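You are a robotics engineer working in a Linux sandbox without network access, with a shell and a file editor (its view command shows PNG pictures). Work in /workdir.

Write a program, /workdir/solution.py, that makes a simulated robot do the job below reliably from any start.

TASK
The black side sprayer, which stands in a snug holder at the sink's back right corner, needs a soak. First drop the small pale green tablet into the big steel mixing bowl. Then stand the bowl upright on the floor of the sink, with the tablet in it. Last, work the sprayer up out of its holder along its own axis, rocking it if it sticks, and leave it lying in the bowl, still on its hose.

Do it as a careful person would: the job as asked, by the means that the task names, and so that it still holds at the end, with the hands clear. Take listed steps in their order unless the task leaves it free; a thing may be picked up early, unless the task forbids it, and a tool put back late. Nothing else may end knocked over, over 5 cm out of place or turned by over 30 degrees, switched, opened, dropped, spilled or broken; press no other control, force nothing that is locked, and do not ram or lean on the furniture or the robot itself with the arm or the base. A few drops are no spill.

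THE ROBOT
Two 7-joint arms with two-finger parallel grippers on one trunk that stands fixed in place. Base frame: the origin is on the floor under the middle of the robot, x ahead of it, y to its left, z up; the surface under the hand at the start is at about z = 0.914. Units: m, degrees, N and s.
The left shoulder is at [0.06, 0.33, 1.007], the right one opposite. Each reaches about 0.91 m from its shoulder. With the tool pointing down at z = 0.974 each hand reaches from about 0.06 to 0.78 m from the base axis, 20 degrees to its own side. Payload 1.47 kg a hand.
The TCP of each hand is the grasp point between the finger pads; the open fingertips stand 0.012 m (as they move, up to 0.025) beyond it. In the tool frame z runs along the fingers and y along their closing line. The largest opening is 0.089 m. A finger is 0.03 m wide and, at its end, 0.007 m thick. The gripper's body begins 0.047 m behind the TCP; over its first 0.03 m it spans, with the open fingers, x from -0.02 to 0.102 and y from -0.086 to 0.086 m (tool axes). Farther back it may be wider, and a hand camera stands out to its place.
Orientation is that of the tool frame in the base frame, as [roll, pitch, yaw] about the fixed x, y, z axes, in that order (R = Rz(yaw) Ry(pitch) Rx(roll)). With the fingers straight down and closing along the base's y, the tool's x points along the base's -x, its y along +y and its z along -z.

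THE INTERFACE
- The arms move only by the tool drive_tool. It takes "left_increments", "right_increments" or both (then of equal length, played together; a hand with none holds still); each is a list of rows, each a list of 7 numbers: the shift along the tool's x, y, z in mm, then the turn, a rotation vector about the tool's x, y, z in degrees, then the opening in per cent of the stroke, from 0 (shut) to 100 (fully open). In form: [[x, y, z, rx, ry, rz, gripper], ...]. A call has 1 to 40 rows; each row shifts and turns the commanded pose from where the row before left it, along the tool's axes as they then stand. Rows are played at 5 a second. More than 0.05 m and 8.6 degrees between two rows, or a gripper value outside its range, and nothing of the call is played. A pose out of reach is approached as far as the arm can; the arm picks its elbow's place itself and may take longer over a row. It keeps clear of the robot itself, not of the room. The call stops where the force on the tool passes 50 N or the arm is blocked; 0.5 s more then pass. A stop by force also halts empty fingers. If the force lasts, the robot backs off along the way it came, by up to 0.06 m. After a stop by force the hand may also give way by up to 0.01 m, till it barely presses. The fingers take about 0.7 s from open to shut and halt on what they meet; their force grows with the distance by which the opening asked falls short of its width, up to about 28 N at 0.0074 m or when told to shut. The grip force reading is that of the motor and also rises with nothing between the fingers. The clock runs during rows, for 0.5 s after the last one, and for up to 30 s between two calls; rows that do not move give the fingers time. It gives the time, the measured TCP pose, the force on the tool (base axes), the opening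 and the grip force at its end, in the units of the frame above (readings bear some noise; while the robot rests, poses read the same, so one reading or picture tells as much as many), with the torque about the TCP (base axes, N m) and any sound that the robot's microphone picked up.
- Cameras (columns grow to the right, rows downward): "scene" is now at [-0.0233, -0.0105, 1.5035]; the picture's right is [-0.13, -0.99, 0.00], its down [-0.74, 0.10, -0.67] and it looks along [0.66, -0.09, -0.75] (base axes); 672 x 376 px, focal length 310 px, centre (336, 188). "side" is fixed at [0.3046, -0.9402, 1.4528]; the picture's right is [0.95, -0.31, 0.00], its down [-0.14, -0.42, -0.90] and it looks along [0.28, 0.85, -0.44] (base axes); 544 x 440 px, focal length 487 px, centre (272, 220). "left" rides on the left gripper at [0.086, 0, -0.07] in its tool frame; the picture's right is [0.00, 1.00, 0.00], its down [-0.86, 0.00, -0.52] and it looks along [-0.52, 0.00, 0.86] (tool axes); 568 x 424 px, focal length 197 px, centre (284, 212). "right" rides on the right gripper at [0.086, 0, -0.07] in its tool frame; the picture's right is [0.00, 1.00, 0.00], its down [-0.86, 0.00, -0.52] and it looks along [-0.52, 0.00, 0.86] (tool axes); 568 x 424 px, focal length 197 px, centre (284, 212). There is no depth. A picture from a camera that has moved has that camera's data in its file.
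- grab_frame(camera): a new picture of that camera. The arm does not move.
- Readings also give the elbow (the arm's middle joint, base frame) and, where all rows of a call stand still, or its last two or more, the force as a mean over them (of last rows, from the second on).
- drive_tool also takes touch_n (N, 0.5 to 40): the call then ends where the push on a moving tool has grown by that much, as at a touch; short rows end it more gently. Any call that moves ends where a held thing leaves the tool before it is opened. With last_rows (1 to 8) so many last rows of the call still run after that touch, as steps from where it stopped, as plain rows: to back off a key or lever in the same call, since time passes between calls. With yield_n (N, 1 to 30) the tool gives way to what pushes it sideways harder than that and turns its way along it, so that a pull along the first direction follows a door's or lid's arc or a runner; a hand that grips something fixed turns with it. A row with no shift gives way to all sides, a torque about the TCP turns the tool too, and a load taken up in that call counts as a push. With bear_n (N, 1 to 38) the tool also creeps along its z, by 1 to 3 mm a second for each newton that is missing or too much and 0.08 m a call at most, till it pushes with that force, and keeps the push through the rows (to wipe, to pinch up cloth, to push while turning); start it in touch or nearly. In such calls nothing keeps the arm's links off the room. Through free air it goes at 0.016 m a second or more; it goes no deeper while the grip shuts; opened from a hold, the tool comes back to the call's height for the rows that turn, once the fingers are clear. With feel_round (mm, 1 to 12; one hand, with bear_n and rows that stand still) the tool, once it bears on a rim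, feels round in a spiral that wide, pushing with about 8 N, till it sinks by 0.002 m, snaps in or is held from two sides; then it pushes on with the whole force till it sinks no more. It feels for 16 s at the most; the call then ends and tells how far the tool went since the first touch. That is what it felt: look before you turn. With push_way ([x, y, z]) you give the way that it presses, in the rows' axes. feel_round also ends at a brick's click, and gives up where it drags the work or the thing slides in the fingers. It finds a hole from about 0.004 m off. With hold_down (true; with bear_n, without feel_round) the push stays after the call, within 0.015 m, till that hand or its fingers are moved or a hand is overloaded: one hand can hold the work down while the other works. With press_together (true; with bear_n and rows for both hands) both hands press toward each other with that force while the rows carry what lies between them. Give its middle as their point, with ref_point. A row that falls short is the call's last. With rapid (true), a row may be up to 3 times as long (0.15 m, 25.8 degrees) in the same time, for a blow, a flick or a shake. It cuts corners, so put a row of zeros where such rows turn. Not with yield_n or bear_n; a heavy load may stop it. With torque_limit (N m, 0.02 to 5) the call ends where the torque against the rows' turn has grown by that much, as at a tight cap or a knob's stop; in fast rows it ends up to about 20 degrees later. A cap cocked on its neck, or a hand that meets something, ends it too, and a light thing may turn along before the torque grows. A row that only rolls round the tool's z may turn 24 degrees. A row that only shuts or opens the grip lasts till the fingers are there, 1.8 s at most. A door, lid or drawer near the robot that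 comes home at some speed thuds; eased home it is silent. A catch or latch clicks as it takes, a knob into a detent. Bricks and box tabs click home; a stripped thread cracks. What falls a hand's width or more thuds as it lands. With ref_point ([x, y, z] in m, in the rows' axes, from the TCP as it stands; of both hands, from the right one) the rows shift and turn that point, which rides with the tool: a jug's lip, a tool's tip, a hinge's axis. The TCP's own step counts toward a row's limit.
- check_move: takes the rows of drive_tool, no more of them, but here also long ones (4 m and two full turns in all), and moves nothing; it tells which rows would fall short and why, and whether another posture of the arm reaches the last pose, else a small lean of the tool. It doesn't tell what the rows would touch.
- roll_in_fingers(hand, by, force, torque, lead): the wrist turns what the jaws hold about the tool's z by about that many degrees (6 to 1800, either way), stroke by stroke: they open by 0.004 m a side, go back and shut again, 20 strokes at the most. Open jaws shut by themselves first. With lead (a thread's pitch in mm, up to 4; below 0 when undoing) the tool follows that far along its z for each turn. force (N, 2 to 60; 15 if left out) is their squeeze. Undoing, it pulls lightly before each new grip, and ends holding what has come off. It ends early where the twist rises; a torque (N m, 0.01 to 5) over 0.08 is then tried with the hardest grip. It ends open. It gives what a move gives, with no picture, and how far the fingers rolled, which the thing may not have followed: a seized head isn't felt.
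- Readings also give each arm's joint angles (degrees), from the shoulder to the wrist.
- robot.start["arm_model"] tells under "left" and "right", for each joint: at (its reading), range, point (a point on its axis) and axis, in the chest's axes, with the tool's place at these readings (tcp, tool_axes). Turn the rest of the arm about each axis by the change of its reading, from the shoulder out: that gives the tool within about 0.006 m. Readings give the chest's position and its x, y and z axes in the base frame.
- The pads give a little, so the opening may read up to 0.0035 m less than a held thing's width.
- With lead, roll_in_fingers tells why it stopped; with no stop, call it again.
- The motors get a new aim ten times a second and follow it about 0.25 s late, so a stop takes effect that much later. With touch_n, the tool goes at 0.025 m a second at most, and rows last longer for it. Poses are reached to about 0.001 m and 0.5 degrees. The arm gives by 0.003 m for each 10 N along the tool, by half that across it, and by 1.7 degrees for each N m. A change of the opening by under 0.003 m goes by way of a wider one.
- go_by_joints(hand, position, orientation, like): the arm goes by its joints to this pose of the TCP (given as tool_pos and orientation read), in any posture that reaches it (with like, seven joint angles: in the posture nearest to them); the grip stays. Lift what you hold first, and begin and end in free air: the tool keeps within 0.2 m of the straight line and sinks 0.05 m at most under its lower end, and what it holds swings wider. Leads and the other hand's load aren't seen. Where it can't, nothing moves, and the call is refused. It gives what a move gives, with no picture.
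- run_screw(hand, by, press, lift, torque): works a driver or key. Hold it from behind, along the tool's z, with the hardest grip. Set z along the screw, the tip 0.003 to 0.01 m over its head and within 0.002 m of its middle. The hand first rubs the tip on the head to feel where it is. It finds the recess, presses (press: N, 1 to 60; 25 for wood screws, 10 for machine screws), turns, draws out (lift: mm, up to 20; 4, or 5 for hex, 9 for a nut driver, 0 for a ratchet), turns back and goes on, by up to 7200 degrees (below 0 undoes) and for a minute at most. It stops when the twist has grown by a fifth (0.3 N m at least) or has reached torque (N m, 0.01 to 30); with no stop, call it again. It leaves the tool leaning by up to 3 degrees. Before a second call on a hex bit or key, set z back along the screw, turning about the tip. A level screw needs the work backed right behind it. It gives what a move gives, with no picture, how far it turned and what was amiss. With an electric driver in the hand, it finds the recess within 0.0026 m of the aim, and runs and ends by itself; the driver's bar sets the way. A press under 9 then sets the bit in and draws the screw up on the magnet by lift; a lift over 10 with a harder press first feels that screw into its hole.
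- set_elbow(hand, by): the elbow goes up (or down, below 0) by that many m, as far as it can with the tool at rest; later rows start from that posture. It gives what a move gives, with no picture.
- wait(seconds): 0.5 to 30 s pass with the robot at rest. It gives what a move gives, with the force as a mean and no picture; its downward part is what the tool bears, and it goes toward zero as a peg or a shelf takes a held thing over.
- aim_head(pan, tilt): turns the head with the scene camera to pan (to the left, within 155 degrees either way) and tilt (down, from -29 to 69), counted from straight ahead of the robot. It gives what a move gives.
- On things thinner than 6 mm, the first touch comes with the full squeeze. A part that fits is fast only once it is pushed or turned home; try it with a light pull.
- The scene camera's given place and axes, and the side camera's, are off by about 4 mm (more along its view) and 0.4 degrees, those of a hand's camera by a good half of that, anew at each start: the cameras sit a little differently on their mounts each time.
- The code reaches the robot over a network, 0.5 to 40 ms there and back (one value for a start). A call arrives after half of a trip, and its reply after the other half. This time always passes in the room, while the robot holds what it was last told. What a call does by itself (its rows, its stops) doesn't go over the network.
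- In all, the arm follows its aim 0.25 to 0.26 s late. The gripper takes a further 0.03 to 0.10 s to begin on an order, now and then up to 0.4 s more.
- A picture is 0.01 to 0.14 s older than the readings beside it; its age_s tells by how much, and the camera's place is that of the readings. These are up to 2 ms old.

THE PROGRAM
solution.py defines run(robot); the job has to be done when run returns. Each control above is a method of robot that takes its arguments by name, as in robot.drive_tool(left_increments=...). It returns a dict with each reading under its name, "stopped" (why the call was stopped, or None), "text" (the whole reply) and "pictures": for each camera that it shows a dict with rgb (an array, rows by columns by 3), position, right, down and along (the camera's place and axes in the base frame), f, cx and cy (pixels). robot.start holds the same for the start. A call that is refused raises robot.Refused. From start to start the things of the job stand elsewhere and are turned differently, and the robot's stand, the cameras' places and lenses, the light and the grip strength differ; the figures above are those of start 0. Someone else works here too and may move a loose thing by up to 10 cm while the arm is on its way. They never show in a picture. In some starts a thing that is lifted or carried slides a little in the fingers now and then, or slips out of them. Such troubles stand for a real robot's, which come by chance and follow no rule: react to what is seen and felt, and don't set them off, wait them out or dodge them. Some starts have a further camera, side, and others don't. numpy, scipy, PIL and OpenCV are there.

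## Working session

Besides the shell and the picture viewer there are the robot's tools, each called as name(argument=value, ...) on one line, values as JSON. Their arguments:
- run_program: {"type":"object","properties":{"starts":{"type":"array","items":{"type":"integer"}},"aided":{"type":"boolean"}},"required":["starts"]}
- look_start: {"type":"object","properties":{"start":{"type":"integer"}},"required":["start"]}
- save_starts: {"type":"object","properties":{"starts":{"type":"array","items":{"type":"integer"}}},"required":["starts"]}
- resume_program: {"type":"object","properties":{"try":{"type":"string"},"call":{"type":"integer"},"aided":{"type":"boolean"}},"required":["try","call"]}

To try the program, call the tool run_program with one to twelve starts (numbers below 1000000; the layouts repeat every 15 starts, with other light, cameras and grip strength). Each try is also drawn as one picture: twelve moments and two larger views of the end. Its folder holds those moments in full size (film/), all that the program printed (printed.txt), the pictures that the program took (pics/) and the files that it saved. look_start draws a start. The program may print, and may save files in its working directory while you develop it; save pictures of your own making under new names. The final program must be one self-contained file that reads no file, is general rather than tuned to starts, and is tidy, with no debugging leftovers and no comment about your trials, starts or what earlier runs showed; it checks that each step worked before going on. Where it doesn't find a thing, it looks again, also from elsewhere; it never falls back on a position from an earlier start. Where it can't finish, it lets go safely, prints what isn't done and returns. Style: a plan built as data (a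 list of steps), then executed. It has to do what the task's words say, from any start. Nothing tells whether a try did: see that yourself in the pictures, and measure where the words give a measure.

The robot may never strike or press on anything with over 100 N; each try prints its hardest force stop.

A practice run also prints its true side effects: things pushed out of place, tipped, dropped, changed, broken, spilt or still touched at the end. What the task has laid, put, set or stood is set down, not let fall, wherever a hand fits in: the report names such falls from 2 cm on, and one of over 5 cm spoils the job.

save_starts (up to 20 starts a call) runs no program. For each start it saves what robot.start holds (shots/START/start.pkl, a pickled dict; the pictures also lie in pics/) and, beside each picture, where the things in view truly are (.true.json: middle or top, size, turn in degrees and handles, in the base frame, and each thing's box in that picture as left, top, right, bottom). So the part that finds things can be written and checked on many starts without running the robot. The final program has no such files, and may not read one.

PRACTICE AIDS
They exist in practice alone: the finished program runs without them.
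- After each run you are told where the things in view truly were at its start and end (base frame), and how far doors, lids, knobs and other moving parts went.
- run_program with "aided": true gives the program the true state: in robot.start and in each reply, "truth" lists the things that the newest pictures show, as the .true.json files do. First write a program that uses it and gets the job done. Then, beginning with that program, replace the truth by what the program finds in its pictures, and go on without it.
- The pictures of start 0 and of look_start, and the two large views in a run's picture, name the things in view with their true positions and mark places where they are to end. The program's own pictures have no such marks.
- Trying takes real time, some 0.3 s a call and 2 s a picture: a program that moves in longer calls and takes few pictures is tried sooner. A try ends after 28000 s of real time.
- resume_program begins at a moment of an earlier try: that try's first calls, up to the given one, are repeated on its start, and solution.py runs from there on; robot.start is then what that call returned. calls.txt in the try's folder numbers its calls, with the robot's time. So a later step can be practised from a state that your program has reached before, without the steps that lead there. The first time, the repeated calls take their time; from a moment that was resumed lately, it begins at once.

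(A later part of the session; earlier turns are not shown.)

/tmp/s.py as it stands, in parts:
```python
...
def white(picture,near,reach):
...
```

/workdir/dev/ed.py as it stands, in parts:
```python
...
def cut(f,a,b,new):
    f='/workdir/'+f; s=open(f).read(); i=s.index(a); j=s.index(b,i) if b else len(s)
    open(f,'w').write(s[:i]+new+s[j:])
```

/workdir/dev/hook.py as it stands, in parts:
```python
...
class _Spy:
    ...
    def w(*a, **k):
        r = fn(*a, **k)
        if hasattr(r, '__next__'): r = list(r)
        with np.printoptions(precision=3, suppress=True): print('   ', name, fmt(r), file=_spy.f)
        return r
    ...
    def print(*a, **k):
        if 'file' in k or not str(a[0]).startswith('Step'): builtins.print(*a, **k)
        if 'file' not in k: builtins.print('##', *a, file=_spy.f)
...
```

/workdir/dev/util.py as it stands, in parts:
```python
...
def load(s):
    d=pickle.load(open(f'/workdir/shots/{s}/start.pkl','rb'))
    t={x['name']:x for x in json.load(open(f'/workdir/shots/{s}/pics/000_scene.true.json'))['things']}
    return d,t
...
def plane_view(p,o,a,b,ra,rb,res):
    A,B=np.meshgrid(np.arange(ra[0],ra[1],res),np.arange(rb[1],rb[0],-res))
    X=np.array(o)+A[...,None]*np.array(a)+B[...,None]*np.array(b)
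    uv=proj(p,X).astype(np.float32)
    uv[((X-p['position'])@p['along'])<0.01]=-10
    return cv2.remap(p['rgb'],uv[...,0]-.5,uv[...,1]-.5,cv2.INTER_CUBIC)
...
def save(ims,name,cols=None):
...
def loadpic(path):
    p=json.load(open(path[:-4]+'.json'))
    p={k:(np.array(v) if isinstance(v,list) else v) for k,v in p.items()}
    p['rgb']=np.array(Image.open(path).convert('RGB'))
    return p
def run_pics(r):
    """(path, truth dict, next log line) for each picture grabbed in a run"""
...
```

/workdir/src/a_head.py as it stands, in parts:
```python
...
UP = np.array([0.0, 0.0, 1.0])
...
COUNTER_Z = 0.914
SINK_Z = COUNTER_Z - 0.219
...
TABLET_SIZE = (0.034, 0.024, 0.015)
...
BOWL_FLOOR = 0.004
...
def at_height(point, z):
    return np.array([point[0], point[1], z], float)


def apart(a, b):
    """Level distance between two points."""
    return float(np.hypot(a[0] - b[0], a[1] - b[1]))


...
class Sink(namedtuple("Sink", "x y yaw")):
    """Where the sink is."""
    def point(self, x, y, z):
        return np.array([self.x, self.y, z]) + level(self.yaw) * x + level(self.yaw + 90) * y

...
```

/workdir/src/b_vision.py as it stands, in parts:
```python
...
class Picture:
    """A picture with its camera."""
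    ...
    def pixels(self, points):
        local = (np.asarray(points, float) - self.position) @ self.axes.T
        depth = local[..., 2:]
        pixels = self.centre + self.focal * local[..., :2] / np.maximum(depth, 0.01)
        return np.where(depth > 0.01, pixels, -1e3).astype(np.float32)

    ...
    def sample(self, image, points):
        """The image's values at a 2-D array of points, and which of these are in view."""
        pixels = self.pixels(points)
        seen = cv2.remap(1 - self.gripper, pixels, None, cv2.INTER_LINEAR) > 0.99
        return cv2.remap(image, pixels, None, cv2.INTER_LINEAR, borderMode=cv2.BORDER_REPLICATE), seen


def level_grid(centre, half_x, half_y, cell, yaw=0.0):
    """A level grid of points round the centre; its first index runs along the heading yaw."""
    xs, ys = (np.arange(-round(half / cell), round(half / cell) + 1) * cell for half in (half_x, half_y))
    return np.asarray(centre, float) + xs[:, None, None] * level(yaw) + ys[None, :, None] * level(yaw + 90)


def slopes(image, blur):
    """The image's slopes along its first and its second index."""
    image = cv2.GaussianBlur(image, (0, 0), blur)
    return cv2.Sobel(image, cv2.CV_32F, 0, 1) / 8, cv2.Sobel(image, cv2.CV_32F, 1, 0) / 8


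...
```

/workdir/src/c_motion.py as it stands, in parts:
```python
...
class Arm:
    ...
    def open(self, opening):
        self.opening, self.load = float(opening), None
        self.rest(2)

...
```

```bash
cd /workdir; cat dev/hook.py dev/util.py dev/x6.py dev/build.sh dev/ed.py dev/wcrop.py; ls; ls dev
```

```text
# ======== development logging (not in the final file)
import pickle as _pk
_run = run
class _Spy:
    def __init__(s, r):
        s.r = r; s.start = r.start; s.Refused = r.Refused; s.f = open('log.txt', 'w', buffering=1); s.n = 0; s.truth = {}; s.now = r.start; s.calls = 0; s.shown = {}; s.tr(r.start)
    def tr(s, rep):
        for x in rep.get('truth') or []:
            s.truth[x['name']] = x
            t = '%s %s yaw %s tilt %s %s' % (x['name'][-7:], x.get('centre') or x.get('top'), x.get('yaw'), x.get('tilt'), x.get('foot_top_z'))
            if s.shown.get(x['name']) != t: s.shown[x['name']] = t; print('      TRUE', t, file=s.f)
    def __getattr__(s, name):
        def call(**kw):
            s.calls += 1
            n = getattr(s.r, name)(**kw)
            f = lambda v, k: ' '.join(('%.' + str(k) + 'f') % a for a in v)
            if name in ('drive_tool', 'go_by_joints', 'set_elbow'):
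                s.now = n
                h = kw.get('hand') or ('left' if 'left_increments' in kw else 'right')
                ex = [l[:120] for l in n['text'].split('\n') if not l.startswith(('left_', 'right_', 'time', 'chest', 'head', 'left joints', 'right joints'))]
                print(s.calls, n['time'], h[0], name[0] + ('t' if 'touch_n' in kw else ''), f(np.array(n[h + '_tool_pos']) * 1000, 0), '|', f(n[h + '_orientation'], 0), 'F', f(n[h + '_contact_force'], 1), 'T', f(n[h + '_torque'], 2), 'w%.1f' % (n[h + '_width'] * 1000), 'J', f(n[h + '_joint angles'], 0), *ex, file=s.f)
            s.tr(n)
            if name == 'grab_frame':
                s.n += 1; cam = kw['camera']
                print(s.calls, 'PIC', s.n, cam, file=s.f)
            return n
        return call
def _wrap(name, fmt):
    fn = globals()[name]
    def w(*a, **k):
        r = fn(*a, **k)
        if hasattr(r, '__next__'): r = list(r)
        with np.printoptions(precision=3, suppress=True): print('   ', name, fmt(r), file=_spy.f)
        return r
    globals()[name] = w
def run(robot):
    global _spy, print
    _spy = _Spy(robot)
    for n in ('find_sink', 'find_bowl', 'find_standing_sprayer'): _wrap(n, lambda r: '%s %.2f' % (np.array(r[0]), r[1]))
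    for n in ('find_green_tablets', 'find_white_tablets'):
        if n in globals(): _wrap(n, lambda r: ' '.join('%s %d %.2f' % t for t in r))
    _wrap('sprayer_lies_in', str)
    import builtins
    def print(*a, **k):
        if 'file' in k or not str(a[0]).startswith('Step'): builtins.print(*a, **k)
        if 'file' not in k: builtins.print('##', *a, file=_spy.f)
    globals().get('_dev_run', _run)(_spy)
import pickle,json,numpy as np,cv2
from PIL import Image
def load(s):
    d=pickle.load(open(f'/workdir/shots/{s}/start.pkl','rb'))
    t={x['name']:x for x in json.load(open(f'/workdir/shots/{s}/pics/000_scene.true.json'))['things']}
    return d,t
def proj(p,X):
    X=np.asarray(X,float)-p['position']
    z=X@p['along']
    return np.stack([p['cx']+p['f']*(X@p['right'])/z,p['cy']+p['f']*(X@p['down'])/z],-1)
def ray(p,u,v):
    d=np.array(p['along'])+np.array(p['right'])*(u-p['cx'])/p['f']+np.array(p['down'])*(v-p['cy'])/p['f']
    return d/np.linalg.norm(d)
def plane_view(p,o,a,b,ra,rb,res):
    A,B=np.meshgrid(np.arange(ra[0],ra[1],res),np.arange(rb[1],rb[0],-res))
    X=np.array(o)+A[...,None]*np.array(a)+B[...,None]*np.array(b)
    uv=proj(p,X).astype(np.float32)
    uv[((X-p['position'])@p['along'])<0.01]=-10
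    return cv2.remap(p['rgb'],uv[...,0]-.5,uv[...,1]-.5,cv2.INTER_CUBIC)
def grid(im,ra,rb,res,step):
    im=im.copy()
    for a in np.arange(np.ceil(ra[0]/step)*step,ra[1],step):
        x=int(round((a-ra[0])/res)); im[::4,min(x,im.shape[1]-1)]=(0,255,255); cv2.putText(im,'%g'%round(a*100,1),(x+1,10),0,0.35,(255,255,0))
    for b in np.arange(np.ceil(rb[0]/step)*step,rb[1],step):
        y=int(round((rb[1]-b)/res)); im[min(y,im.shape[0]-1),::4]=(0,255,255); cv2.putText(im,'%g'%round(b*100,1),(1,y-1),0,0.35,(255,255,0))
    return im
def save(ims,name,cols=None):
    if isinstance(ims,list):
        cols=cols or len(ims)
        h=max(i.shape[0] for i in ims); w=max(i.shape[1] for i in ims)
        ims=[np.dstack([i]*3) if i.ndim==2 else i for i in ims]
        ims=[np.pad(i,((0,h-i.shape[0]),(0,w-i.shape[1]),(0,0))) for i in ims]
        while len(ims)%cols: ims.append(ims[0]*0)
        ims=np.vstack([np.hstack(ims[i:i+cols]) for i in range(0,len(ims),cols)])
    Image.fromarray(ims.astype(np.uint8)).save('/workdir/'+name)
def loadpic(path):
    p=json.load(open(path[:-4]+'.json'))
    p={k:(np.array(v) if isinstance(v,list) else v) for k,v in p.items()}
    p['rgb']=np.array(Image.open(path).convert('RGB'))
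    return p
def run_pics(r):
    """(path, truth dict, next log line) for each picture grabbed in a run"""
    import glob,re
    fs=[f for f in sorted(glob.glob(r+'/pics/*.png')) if '/000_' not in f]; T={}; out=[]; L=open(r+'/log.txt').read().split('\n'); k=0
    for i,l in enumerate(L):
        m=re.match(r' +TRUE +(tablet|ng bowl|sprayer) (\[.*?\]) yaw (\S+) tilt (\S+)',l)
        if m: T[m[1]]=(np.array(eval(m[2])),float(m[3].replace('None','nan')),float(m[4].replace('None','nan')))
        if ' PIC ' in l:
            if k<len(fs): out.append((fs[k],dict(T),L[i+1].strip()))
            k+=1
    return out if k==len(fs) else []
def _dev_run(robot):
    job=Job(robot); arm=job.right; locate_sink(job); locate_bowl(job); rng=np.random.default_rng(int(job.sink.x*1e3+job.bowl[1]*1e4)%1000)
    def tab():
        arm.look(); t=robot.truth['dishwasher tablet']; return Tablet(at_height(t['centre'],COUNTER_Z),t['yaw'],0)
    def pick(t,lean):
        h=min((t.yaw+k*90 for k in range(4)),key=lambda a:abs(wrap(a-arm.heading_to(t.place))))
        ax=tool_axes(h,lean,180); g=Pose(at_height(t.place-0.018*ax[:,2],COUNTER_Z+0.003+0.024*abs(ax[2,2])+0.015*abs(ax[2,0])),ax)
        arm.opening=65; arm.move(g.back_to(TRAVEL_Z)); arm.look(); arm.move(g.back(0.09)); arm.look(); arm.move(g.back(0.03)); arm.look(); arm.feel(g,4); arm.grip('tablet',0.01,0.05); arm.move(g.shifted(UP*0.08)); return h,g
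    def spot():
        while True:
            p=job.sink.point(rng.uniform(-0.2,0.05),rng.uniform(-1.02,-0.7),COUNTER_Z)
            if apart(p,job.bowl)>0.27: return p
    job.search('tablet',job.spot_tablet); arm.tuck(arm.heading_to(job.tablet.place)); arm.move(job.view_of(job.tablet.place))
    for k in range(5):
        t=tab()
        if robot.truth['dishwasher tablet']['tilt']>150: break
        h,g=pick(t,-26); p=job.sink.point(-0.1,job.sink.local(job.bowl)[1]-0.27,COUNTER_Z)
        q=Pose(p+UP*0.032,tool_axes(0,52,180))
        arm.move(g.shifted(UP*0.17),q.shifted(UP*0.17)); arm.move(q.shifted(UP*0.04),step=0.02); arm.feel(q,3); arm.open(60); arm.move(q.shifted(UP*0.17),job.view_of(p))
    for k in range(3):
        t=tab(); arm.park(); robot.aim_head(pan=(0,-30,-10)[k],tilt=(45,45,58)[k]); robot.grab_frame(camera='scene'); arm.tuck(arm.heading_to(t.place))
        h,g=pick(t,0); arm.move(g.back_to(TRAVEL_Z))
        if k==2: break
        p=spot(); q=Pose(at_height(p,g.position[2]+0.003),tool_axes(arm.heading_to(p)+rng.uniform(-40,40),0,180)); arm.move(q.back_to(TRAVEL_Z),q); arm.open(60); arm.move(q.back_to(TRAVEL_Z))
    put_tablet_in_bowl(job); hover_over_bowl(job); list(arm.looks()); arm.park(); robot.grab_frame(camera='scene')
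    hand_bowl_over(job); stand_bowl_in_sink(job); hover_over_bowl(job); job.arm.move(Pose(job.bowl+UP*0.15,tool_axes(job.arm.heading_to(job.bowl),14,180))); job.arm.look(); job.arm.move(job.arm.pose.shifted([0,0.06,0.01])); job.arm.look(); job.back_out(); job.arm.park(); robot.aim_head(pan=25,tilt=45); robot.grab_frame(camera='scene')
#!/bin/sh
# build.sh final | dev [extra files]
cd /workdir; m=$1; shift
if [ "$m" = final ]; then cat src/[a-g]_*.py > solution.py; else cat src/[a-g]_*.py dev/hook.py "$@" > solution.py; fi
python3 -c "import ast;ast.parse(open('/workdir/solution.py').read())" && wc -l solution.py
def sub(f,*pairs):
    f='/workdir/'+f; s=open(f).read()
    for a,b in zip(pairs[::2],pairs[1::2]):
        assert a in s,(f,a)
        s=s.replace(a,b)
    open(f,'w').write(s)
def cut(f,a,b,new):
    f='/workdir/'+f; s=open(f).read(); i=s.index(a); j=s.index(b,i) if b else len(s)
    open(f,'w').write(s[:i]+new+s[j:])
import sys,glob; sys.path.insert(0,'/workdir/dev')
from util import *
ims=[]
for r in sorted(sum([glob.glob('/workdir/runs/%s*'%a) for a in sys.argv[2:]],[])):
    for f,T,nx in run_pics(r)[::int(sys.argv[1])]:
        if T['tablet'][2]<60: continue
        p=loadpic(f); u,v=proj(p,T['tablet'][0]); s=0.06*p['f']/np.linalg.norm(T['tablet'][0]-p['position'])
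        ims.append(cv2.resize(cv2.getRectSubPix(p['rgb'],(int(2*s),int(2*s)),(float(u),float(v))),(150,150),interpolation=cv2.INTER_CUBIC))
save(ims,'v.png',9)
dev
m_left.png
m_right.png
m_scene.png
m_side.png
pics
runs
shots
solution.py
src
start0
summ.py
v.png
v2.png
base.py
bowlset.pkl
build.sh
crop.py
e2.py
e3.py
e4.py
ed.py
ends.py
hook.py
kin.py
layout.py
lg.sh
mont.py
rel.py
sm.py
t_bowl2.py
t_bowl3.py
t_spr.py
tb.py
tb2.py
trouble.py
tv.py
util.py
wcrop.py
x1.py
x2.py
x3.py
x4.py
x5.py
x6.py
```

```bash
cd /workdir; ls runs | tail -20; python3 dev/wcrop.py 2 025 026 027; cat dev/sm.py dev/trouble.py; cat dev/tv.py | head -40
```

```text
024_start79
024_start80
024_start81
024_start83
024_start84
025_start20
025_start23
026_start16
026_start17
026_start23
026_start25
026_start29
026_start35
026_start43
027_start17
027_start25
027_start29
027_start36
027_start38
027_start43
"""summary of runs: final truth, setbacks, least link clearance"""
import sys,glob,re; sys.path.insert(0,'/workdir/dev')
from util import load
from kin import Kin
exec(open('/workdir/src/a_head.py').read())
d0,_=load(0); K={h[0]:Kin(d0,h) for h in('left','right')}
for r in sorted(sum([glob.glob('/workdir/runs/%s*'%a) for a in sys.argv[1:]],[])):
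    st=int(r.split('start')[1]); S=Sink(*load(st%15)[1]['sink']['top'][:2],0); L=open(r+'/log.txt').read().split('\n'); worst=(9,); T={}; fm=0
    for l in L:
        m=re.match(r'(\d+) \S+ ([lr]) .* F (\S+ \S+ \S+) .* J ((?:-?\d+ ?){7})',l)
        if m:
            tcp,R,P,A=K[m[2]].fk([float(x) for x in m[4].split()]); fm=max(fm,np.linalg.norm([float(x) for x in m[3].split()]))
            pts=np.vstack([np.linspace(a,b,6) for a,b in ((P[1],P[3]),(P[3],P[5]),(P[5],tcp-R[:,2]*0.247))])
            x,y=S.local(pts); z=pts[:,2]; tw=np.min([x-SINK_FRONT,SINK_BACK-x,y-SINK_RIGHT,SINK_LEFT-y],axis=0); tw=np.maximum(tw,COUNTER_FRONT-x)
            for nm,g in (('counter',np.hypot(np.maximum(tw,0),np.maximum(z-COUNTER_Z,0))),('tap',S.distance_to(FIXTURES,pts)),('cab',S.distance_to(CABINETS,pts))):
                if g.min()<worst[0]: worst=(round(g.min(),3),nm,'pt',int(g.argmin()),'call',m[1])
        m=re.match(r' +TRUE +(sprayer|ng bowl|tablet) (\[.*?\]) yaw (\S+) tilt (\S+)',l)
        if m: T[m[1]]=(np.array(eval(m[2])),m[3],m[4])
    o=''
    if 'sprayer' in T: o='spr r %.3f z %.3f yaw %s tilt %s; bowl tilt %s'%(apart(T['sprayer'][0],T['ng bowl'][0]),T['sprayer'][0][2],*T['sprayer'][1:],T['ng bowl'][2])
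    print(r[14:],o,'| link',*worst,'| Fmax %.0f'%fm,'| leant',sum('leant' in l for l in L),'| setbacks',sum('Setback' in l for l in L),'| sounds',sum('sound' in l or 'heard' in l for l in L))
"""moves of things while no hand holds them, and slides while held"""
import sys,glob,re,numpy as np
from scipy.spatial.transform import Rotation as R
for r in sorted(sum([glob.glob('/workdir/runs/%s*'%a) for a in sys.argv[1:]],[])):
    o=[];cur=None;last={};rel={};pw=99
    for l in open(r+'/log.txt'):
        m=re.match(r'(\d+) \S+ [lr] \S+ (\S+ \S+ \S+) \| (\S+ \S+ \S+) F .*? w([0-9.]+)',l)
        if m: pw=cur[2] if cur else 99; cur=(np.array(m[2].split(),float),R.from_euler('xyz',np.array(m[3].split(),float),degrees=True),float(m[4]),m[1])
        m=re.match(r' +TRUE +(tablet|ng bowl|sprayer) (\[.*?\])',l)
        if m:
            p=np.array(eval(m[2]))*1000; n=m[1]
            if cur:
                d=np.linalg.norm(p-cur[0]); held=cur[2]<40 and (d<35 if n!='ng bowl' else 110<d<160 and cur[2]<19)
                if held:
                    v=cur[1].inv().apply(p-cur[0])
                    if n in rel and np.linalg.norm(v-rel[n])>(3 if n!='ng bowl' else 5): o.append('%s slid %.0f @%s'%(n,np.linalg.norm(v-rel[n]),cur[3]))
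                    rel[n]=v
                else:
                    rel.pop(n,None)
                    if n in last and cur[2]>40 and pw>40 and np.linalg.norm(p-last[n])>6: o.append('%s moved %.0f @%s'%(n,np.linalg.norm(p-last[n]),cur[3]))
            last[n]=p
    if o: print(r[14:],'; '.join(o))
import sys,glob,time; sys.path.insert(0,'/workdir/dev')
from util import load,pickle
exec(open('/workdir/src/a_head.py').read()+open('/workdir/src/b_vision.py').read())
np.set_printoptions(precision=0,suppress=True)
def one(tag,p,t):
    p=Picture(p); S=np.array(t['sink']['top']); B=np.array(t['steel mixing bowl']['centre']); T=np.array(t['dishwasher tablet']['centre'])
    t0=time.time(); s,sc=find_sink(p); t1=time.time()
    b,bs=find_bowl(p,COUNTER_Z,[0.6,-0.3],0.6,0.004)
    b2,bs2=find_bowl(p,COUNTER_Z,[0.6,-0.3],0.6,0.004,allowed=lambda g:np.hypot(g[...,0]-B[0],g[...,1]-B[1])>0.06)
    ts=[x for x in find_tablets(p,COUNTER_Z) if abs(x.place[0]-S[0])<0.33 and abs(x.place[1])<1.0]
    f,c=find_standing_sprayer([p],S+[0.262,-0.319,0],0.08)
    print(tag,'sink',(np.array(s[:2])-S[:2])*1000,s.yaw,'%.2f'%sc,'bowl',(b-B)[:2]*1000,'%.2f %.2f'%(bs,bs2),'tab',*['%d/%.2f'%(apart(x.place,T)*1000,x.misfit) for x in ts[:2]],'spr',(f-S-[0.262,-0.319,0])[:2]*1000,'%.2f'%c)
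if __name__=='__main__':
  for f in sorted(glob.glob('/workdir/runs/006*/s0[12]_survey*')):
    d=pickle.load(open(f,'rb')); one(f[23:29],d['pic'],d['truth'])
  for s in range(20,40):
    d,t=load(s); one(s,d['pictures']['scene'],t)
```

View /workdir/v.png

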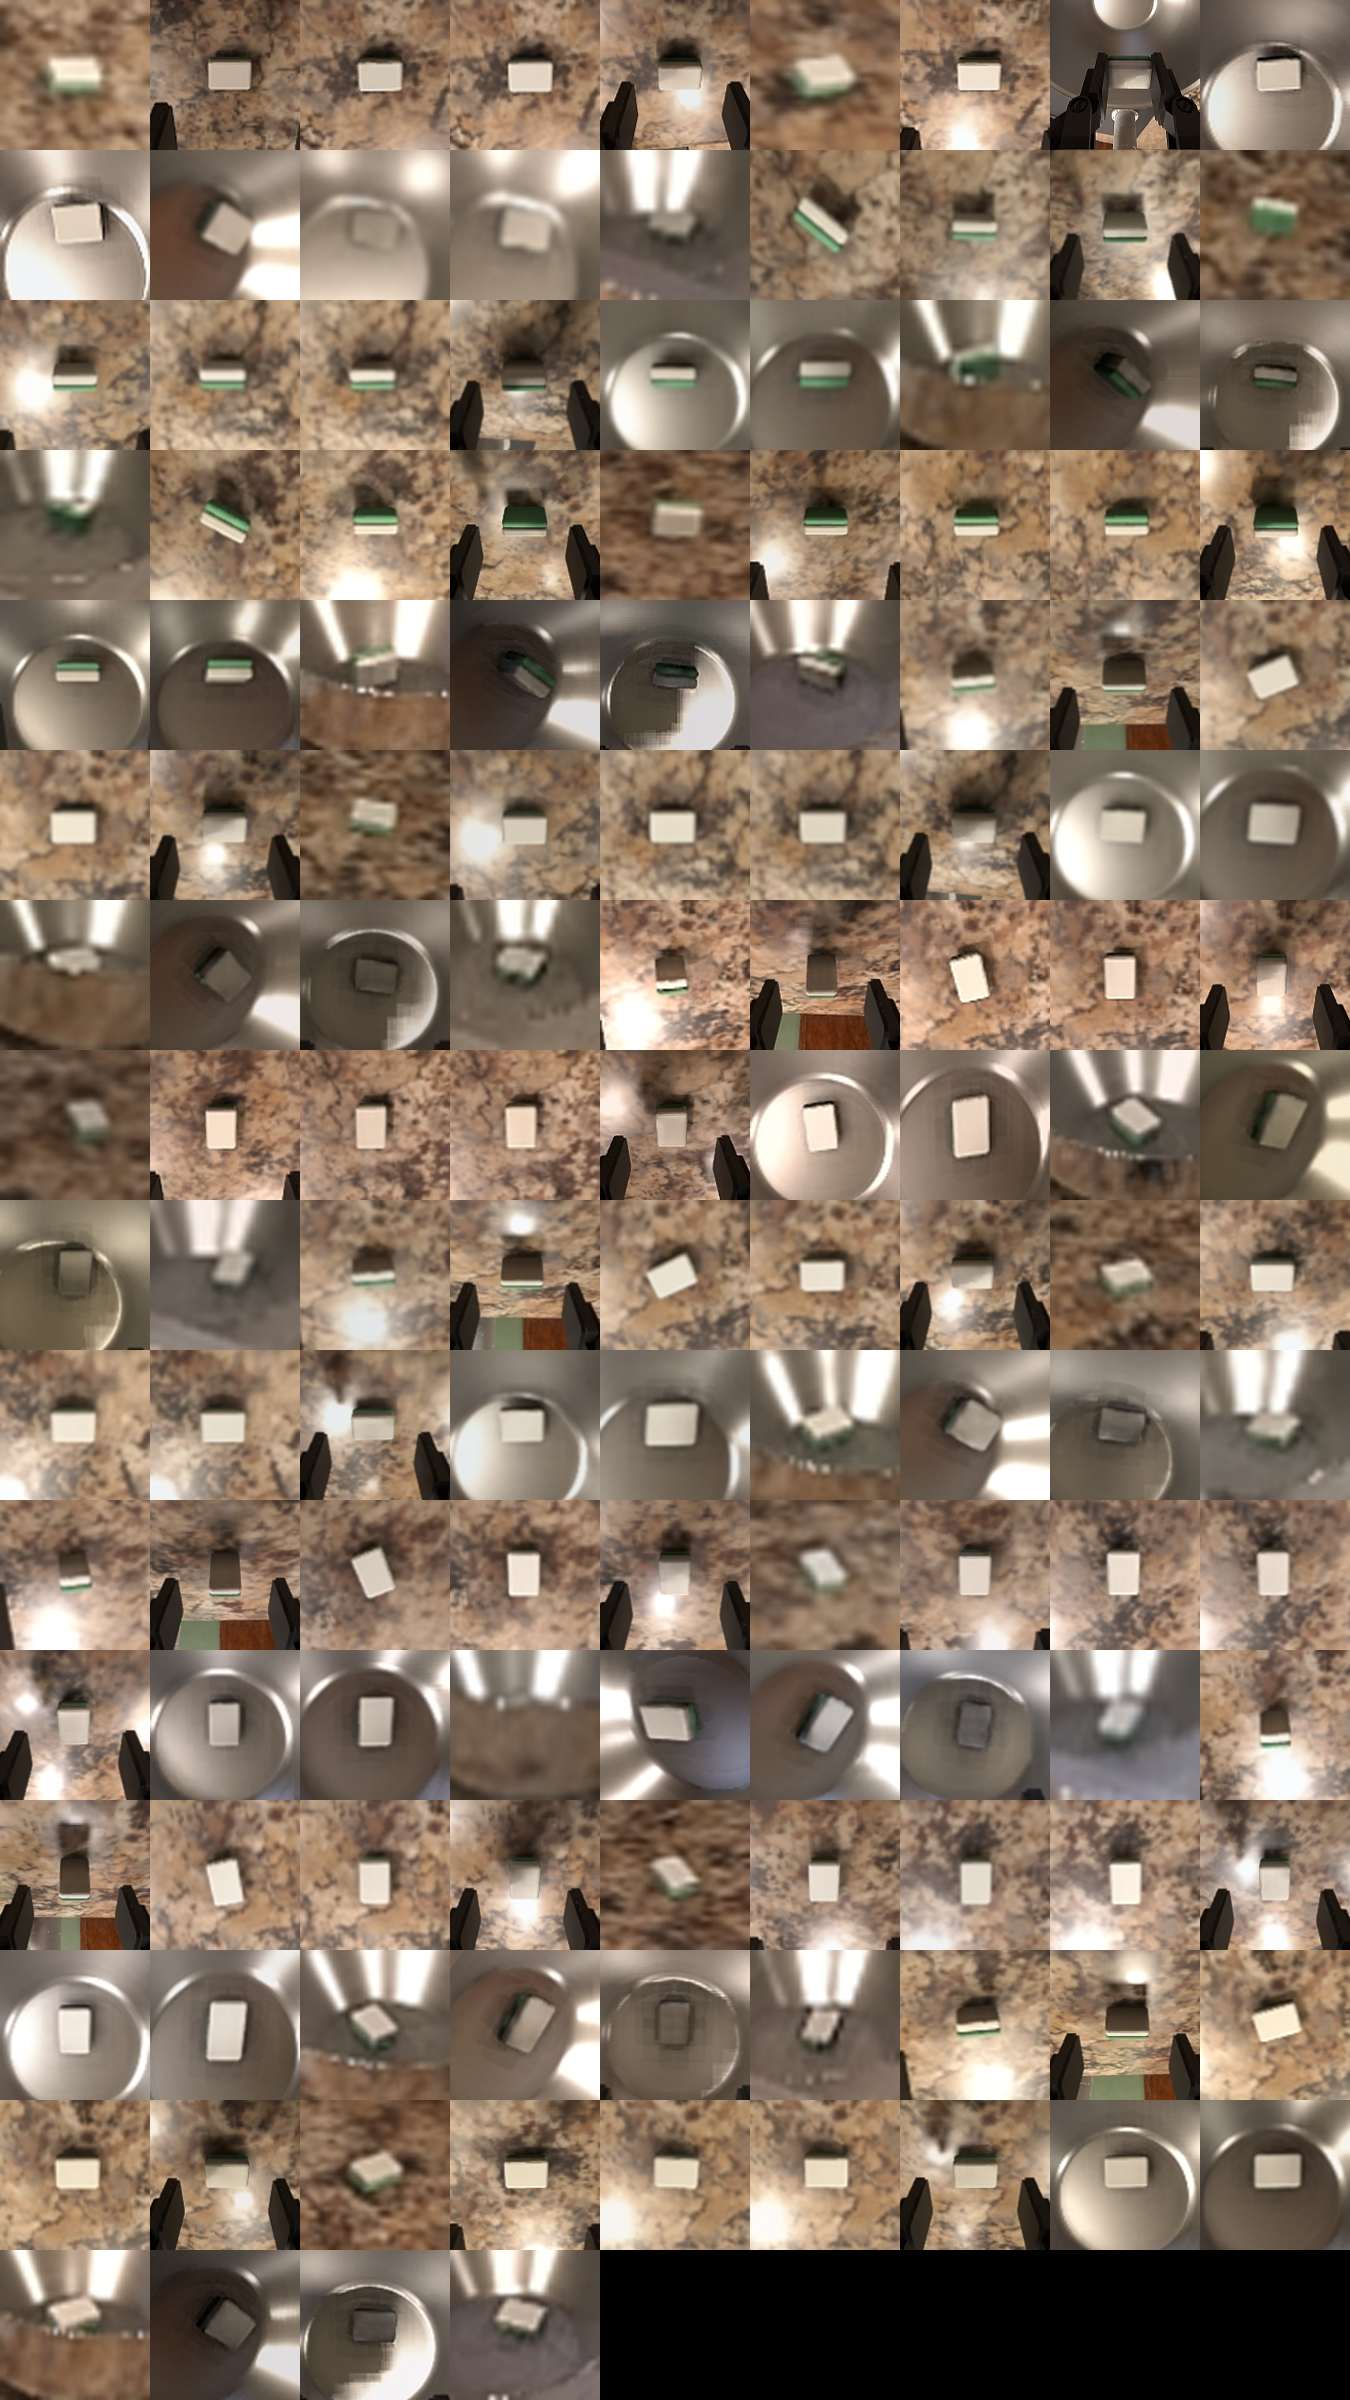

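```bash
cd /workdir; cat > dev/tw.py <<'EOF'
import sys,glob,time,pickle; sys.path.insert(0,'/workdir/dev')
from util import *
exec(open('/workdir/src/a_head.py').read()+open('/workdir/src/b_vision.py').read())
exec(open('/workdir/dev/white.py').read())
def cases(prefixes,step=1):
    for r in sorted(sum([glob.glob('/workdir/runs/%s*'%a) for a in prefixes],[])):
        st=int(r.split('start')[1]); S=Sink(*load(st%15)[1]['sink']['top'][:2],0)
        for f,T,nx in run_pics(r)[::step]:
            yield f,T,S
def one(c):
    f,T,S=c
    p=Picture(loadpic(f),from_hand='scene' not in f); t,yaw,tilt=T['tablet']; B=T['ng bowl'][0].copy(); B[2]=SINK_Z if B[2]<0.85 else COUNTER_Z
    out=[]
    inb=apart(t,B)<0.08
    for kind,near,reach,covers in (('bowl',B+UP*BOWL_FLOOR,0.08,lambda g:np.hypot(g[...,0]-B[0],g[...,1]-B[1])<0.06),('counter',S.point(0,-0.8,COUNTER_Z),0.45,S.borders),('sink',S.point(0,0,SINK_Z),0.42,S.holds)):
        here=(kind=='bowl' and inb and t[2]-B[2]<0.03) or (kind=='counter' and not inb and abs(t[2]-COUNTER_Z-0.008)<0.008)
        pos=neg=0; nw=None; err=0
        for pl,y,s in white_scores(p,near,reach,covers):
            uv=p.pixels(pl+UP*0.008); ut=p.pixels(t)
            if np.linalg.norm(uv-ut)<0.03*p.focal/np.linalg.norm(t-p.position):
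                if here and s>pos: pos=s; err=apart(pl,t)
            elif s>neg: neg=s; nw=pl
        out.append((f,kind,here,tilt,pos,err,neg,nw,t,np.linalg.norm(t-p.position)))
    return out
if __name__=='__main__':
    from multiprocessing import Pool
    cv2.setNumThreads(1)
    t0=time.time(); C=list(cases(sys.argv[2:],int(sys.argv[1])))
    R=sum(Pool(2).map(one,C),[]); pickle.dump(R,open('/tmp/w.pkl','wb')); print(len(C),'pics',(time.time()-t0)/len(C)*2,'s each')
    np.set_printoptions(precision=2,suppress=True,linewidth=160)
    for kind in ('bowl','counter','sink'):
        for cam in ('scene','hand'):
            Q=[x for x in R if x[1]==kind and ('scene' in x[0])==(cam=='scene')]
            P=np.sort([x[4] for x in Q if x[2] and x[3]>150]); N=np.sort([x[6] for x in Q])[::-1]
            print(kind,cam,'pos',len(P),P[:12],np.percentile(P,[25,50,75]) if len(P) else '','neg',N[:8],'maxerr %.3f'%max([x[5] for x in Q if x[3]>150 and x[4]>0.3]+[0]))
EOF
cat > dev/white.py <<'EOF'
def box_mean(image, cell, x0, x1, y0, y1):
    size = [2 * round((high - low) / cell / 2) + 1 for low, high in ((y0, y1), (x0, x1))]
    shift = np.float32([[1, 0, -(y0 + y1) / 2 / cell], [0, 1, -(x0 + x1) / 2 / cell]])
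    return cv2.warpAffine(cv2.blur(image, size), shift, image.shape[::-1])

def white_scores(picture, near, reach, covers):
    cell = 0.0015
    a, b = TABLET_SIZE[0] / 2 - 0.0005, TABLET_SIZE[1] / 2 - 0.0005
    for yaw in range(0, 180, 15):
        grid = level_grid(near + UP * TABLET_SIZE[2], reach, reach, cell, yaw)
        blue, seen = picture.sample(picture.shade[..., 2], grid)
        along, across = slopes(blue, 0.6)
        steep = np.hypot(along, across)
        inside = box_mean(steep, cell, 0.007 - a, a - 0.007, 0.006 - b, b - 0.006)
        sides = [box_mean(along - np.abs(across), cell, -a, -a, -0.7 * b, 0.7 * b), box_mean(-along - np.abs(across), cell, a, a, -0.7 * b, 0.7 * b),
                 box_mean(across - np.abs(along), cell, -0.8 * a, 0.8 * a, -b, -b), box_mean(-across - np.abs(along), cell, -0.8 * a, 0.8 * a, b, b)]
        sides = np.maximum(sides, 0)
        score = np.mean(np.sort(sides / (sides + 2 * inside + 0.01), axis=0)[:3], axis=0) * seen * covers(grid)
        for i in np.argwhere((score == cv2.dilate(score, np.ones((21, 21)))) & (score > 0.15)):
            yield at_height(grid[tuple(i)], near[2]), yaw, float(score[tuple(i)])
EOF
timeout 560 python3 dev/tw.py 2 025_start20 027
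```

```text
139 pics 1.4288791889766994 s each
bowl scene pos 13 [0.36 0.37 0.47 0.62 0.63 0.72 0.74 0.75 0.79 0.83 0.83 0.85] [0.62 0.74 0.83] neg [0.56 0.55 0.55 0.55 0.54 0.54 0.54 0.54] maxerr 0.038
bowl hand pos 30 [0.29 0.4  0.52 0.52 0.56 0.6  0.64 0.65 0.69 0.72 0.76 0.79] [0.66 0.83 0.89] neg [0.58 0.57 0.55 0.54 0.53 0.51 0.51 0.5 ] maxerr 0.006
counter scene pos 8 [0.74 0.75 0.79 0.79 0.8  0.8  0.8  0.81] [0.78 0.8  0.8 ] neg [0.57 0.55 0.55 0.55 0.55 0.55 0.55 0.54] maxerr 0.011
counter hand pos 47 [0.31 0.33 0.34 0.35 0.39 0.4  0.42 0.43 0.56 0.66 0.76 0.81] [0.81 0.94 0.95] neg [0.71 0.68 0.66 0.64 0.64 0.63 0.62 0.61] maxerr 0.033
sink scene pos 0 []  neg [0.4  0.4  0.39 0.38 0.37 0.35 0.35 0.34] maxerr 0.000
sink hand pos 0 []  neg [0.6  0.59 0.51 0.46 0.44 0.44 0.44 0.44] maxerr 0.000
```

```bash
cd /workdir; cat > dev/twv.py <<'EOF'
import sys; sys.path.insert(0,'/workdir/dev')
from util import *
R=pickle.load(open('/tmp/w.pkl','rb')); ims=[]
def crop(f,X,txt):
    p=loadpic(f); im=plane_view(p,X,[1,0,0],[0,1,0],(-.05,.05),(-.05,.05),0.1/120).copy(); cv2.putText(im,txt,(2,12),0,0.4,(0,255,255)); return im
P=sorted([x for x in R if x[2] and x[3]>150],key=lambda x:x[4])[:20]
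for x in P: ims.append(crop(x[0],x[8]+[0,0,.0075],'+%.2f %s'%(x[4],x[0][-9:-4])))
for x in sorted(R,key=lambda x:-x[6])[:20]: ims.append(crop(x[0],x[7]+[0,0,.015],'-%.2f %s %s'%(x[6],x[1][:2],x[0][-9:-4])))
save(ims,'v.png',10)
EOF
python3 dev/twv.py
```

```text
(no output)
```

View /workdir/v.png

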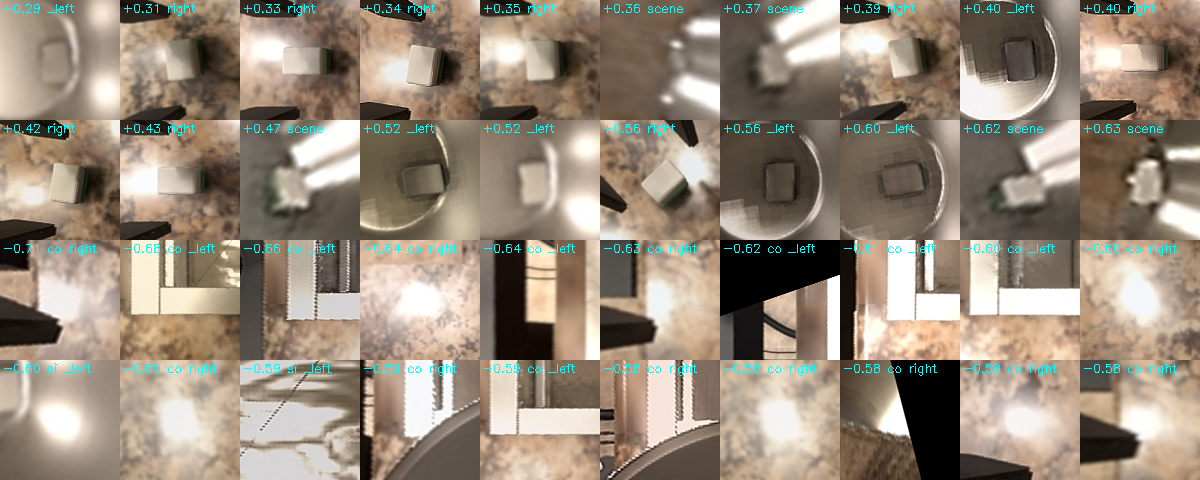

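```bash
cd /workdir; python3 - <<'EOF'
exec(open('dev/ed.py').read())
cut('dev/white.py','def white_scores',None,'''def white_scores(picture, near, reach, covers):
    cell = 0.0015
    a, b = TABLET_SIZE[0] / 2 - 0.0005, TABLET_SIZE[1] / 2 - 0.0005
    for yaw in range(0, 180, 12):
        grid = level_grid(near + UP * TABLET_SIZE[2], reach, reach, cell, yaw)
        blue, seen = picture.sample(picture.shade[..., 2], grid)
        along, across = slopes(blue, 0.6)
        rough = np.hypot(along - cv2.blur(along, (5, 5)), across - cv2.blur(across, (5, 5)))
        rough = np.minimum(2 * rough, np.hypot(along, across))
        inside = box_mean(rough, cell, 0.008 - a, a - 0.008, 0.007 - b, b - 0.007)
        sides = [box_mean(along - np.abs(across), cell, -a, -a, -0.7 * b, 0.7 * b), box_mean(-along - np.abs(across), cell, a, a, -0.7 * b, 0.7 * b),
                 box_mean(across - np.abs(along), cell, -0.8 * a, 0.8 * a, -b, -b), box_mean(-across - np.abs(along), cell, -0.8 * a, 0.8 * a, b, b)]
        sides = np.maximum(sides, 0)
        score = np.mean(np.sort(sides / (sides + 2 * inside + 0.01), axis=0)[:3], axis=0) * cv2.erode(seen * 1.0, np.ones((25, 25))) * covers(grid)
        for i in np.argwhere((score == cv2.dilate(score, np.ones((21, 21)))) & (score > 0.15)):
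            yield at_height(grid[tuple(i)], near[2]), yaw, float(score[tuple(i)])
''')
EOF
timeout 560 python3 dev/tw.py 2 025_start20 027;python3 dev/twv.py
```

```text
139 pics 2.032805178662856 s each
bowl scene pos 13 [0.49 0.5  0.54 0.66 0.74 0.78 0.78 0.79 0.82 0.86 0.88 0.89] [0.66 0.78 0.86] neg [0.6  0.59 0.59 0.59 0.58 0.58 0.58 0.57] maxerr 0.036
bowl hand pos 30 [0.35 0.39 0.54 0.65 0.66 0.67 0.7  0.71 0.78 0.79 0.81 0.85] [0.73 0.86 0.91] neg [0.58 0.57 0.55 0.55 0.54 0.53 0.51 0.51] maxerr 0.007
counter scene pos 8 [0.77 0.78 0.81 0.81 0.81 0.82 0.84 0.85] [0.8  0.81 0.83] neg [0.59 0.59 0.59 0.59 0.59 0.58 0.58 0.58] maxerr 0.011
counter hand pos 47 [0.42 0.45 0.45 0.46 0.47 0.5  0.51 0.51 0.56 0.69 0.81 0.84] [0.85 0.94 0.95] neg [0.74 0.73 0.69 0.66 0.65 0.65 0.64 0.64] maxerr 0.033
sink scene pos 0 []  neg [0.55 0.52 0.51 0.44 0.42 0.4  0.4  0.39] maxerr 0.000
sink hand pos 0 []  neg [0.63 0.62 0.59 0.56 0.54 0.53 0.52 0.51] maxerr 0.000
```

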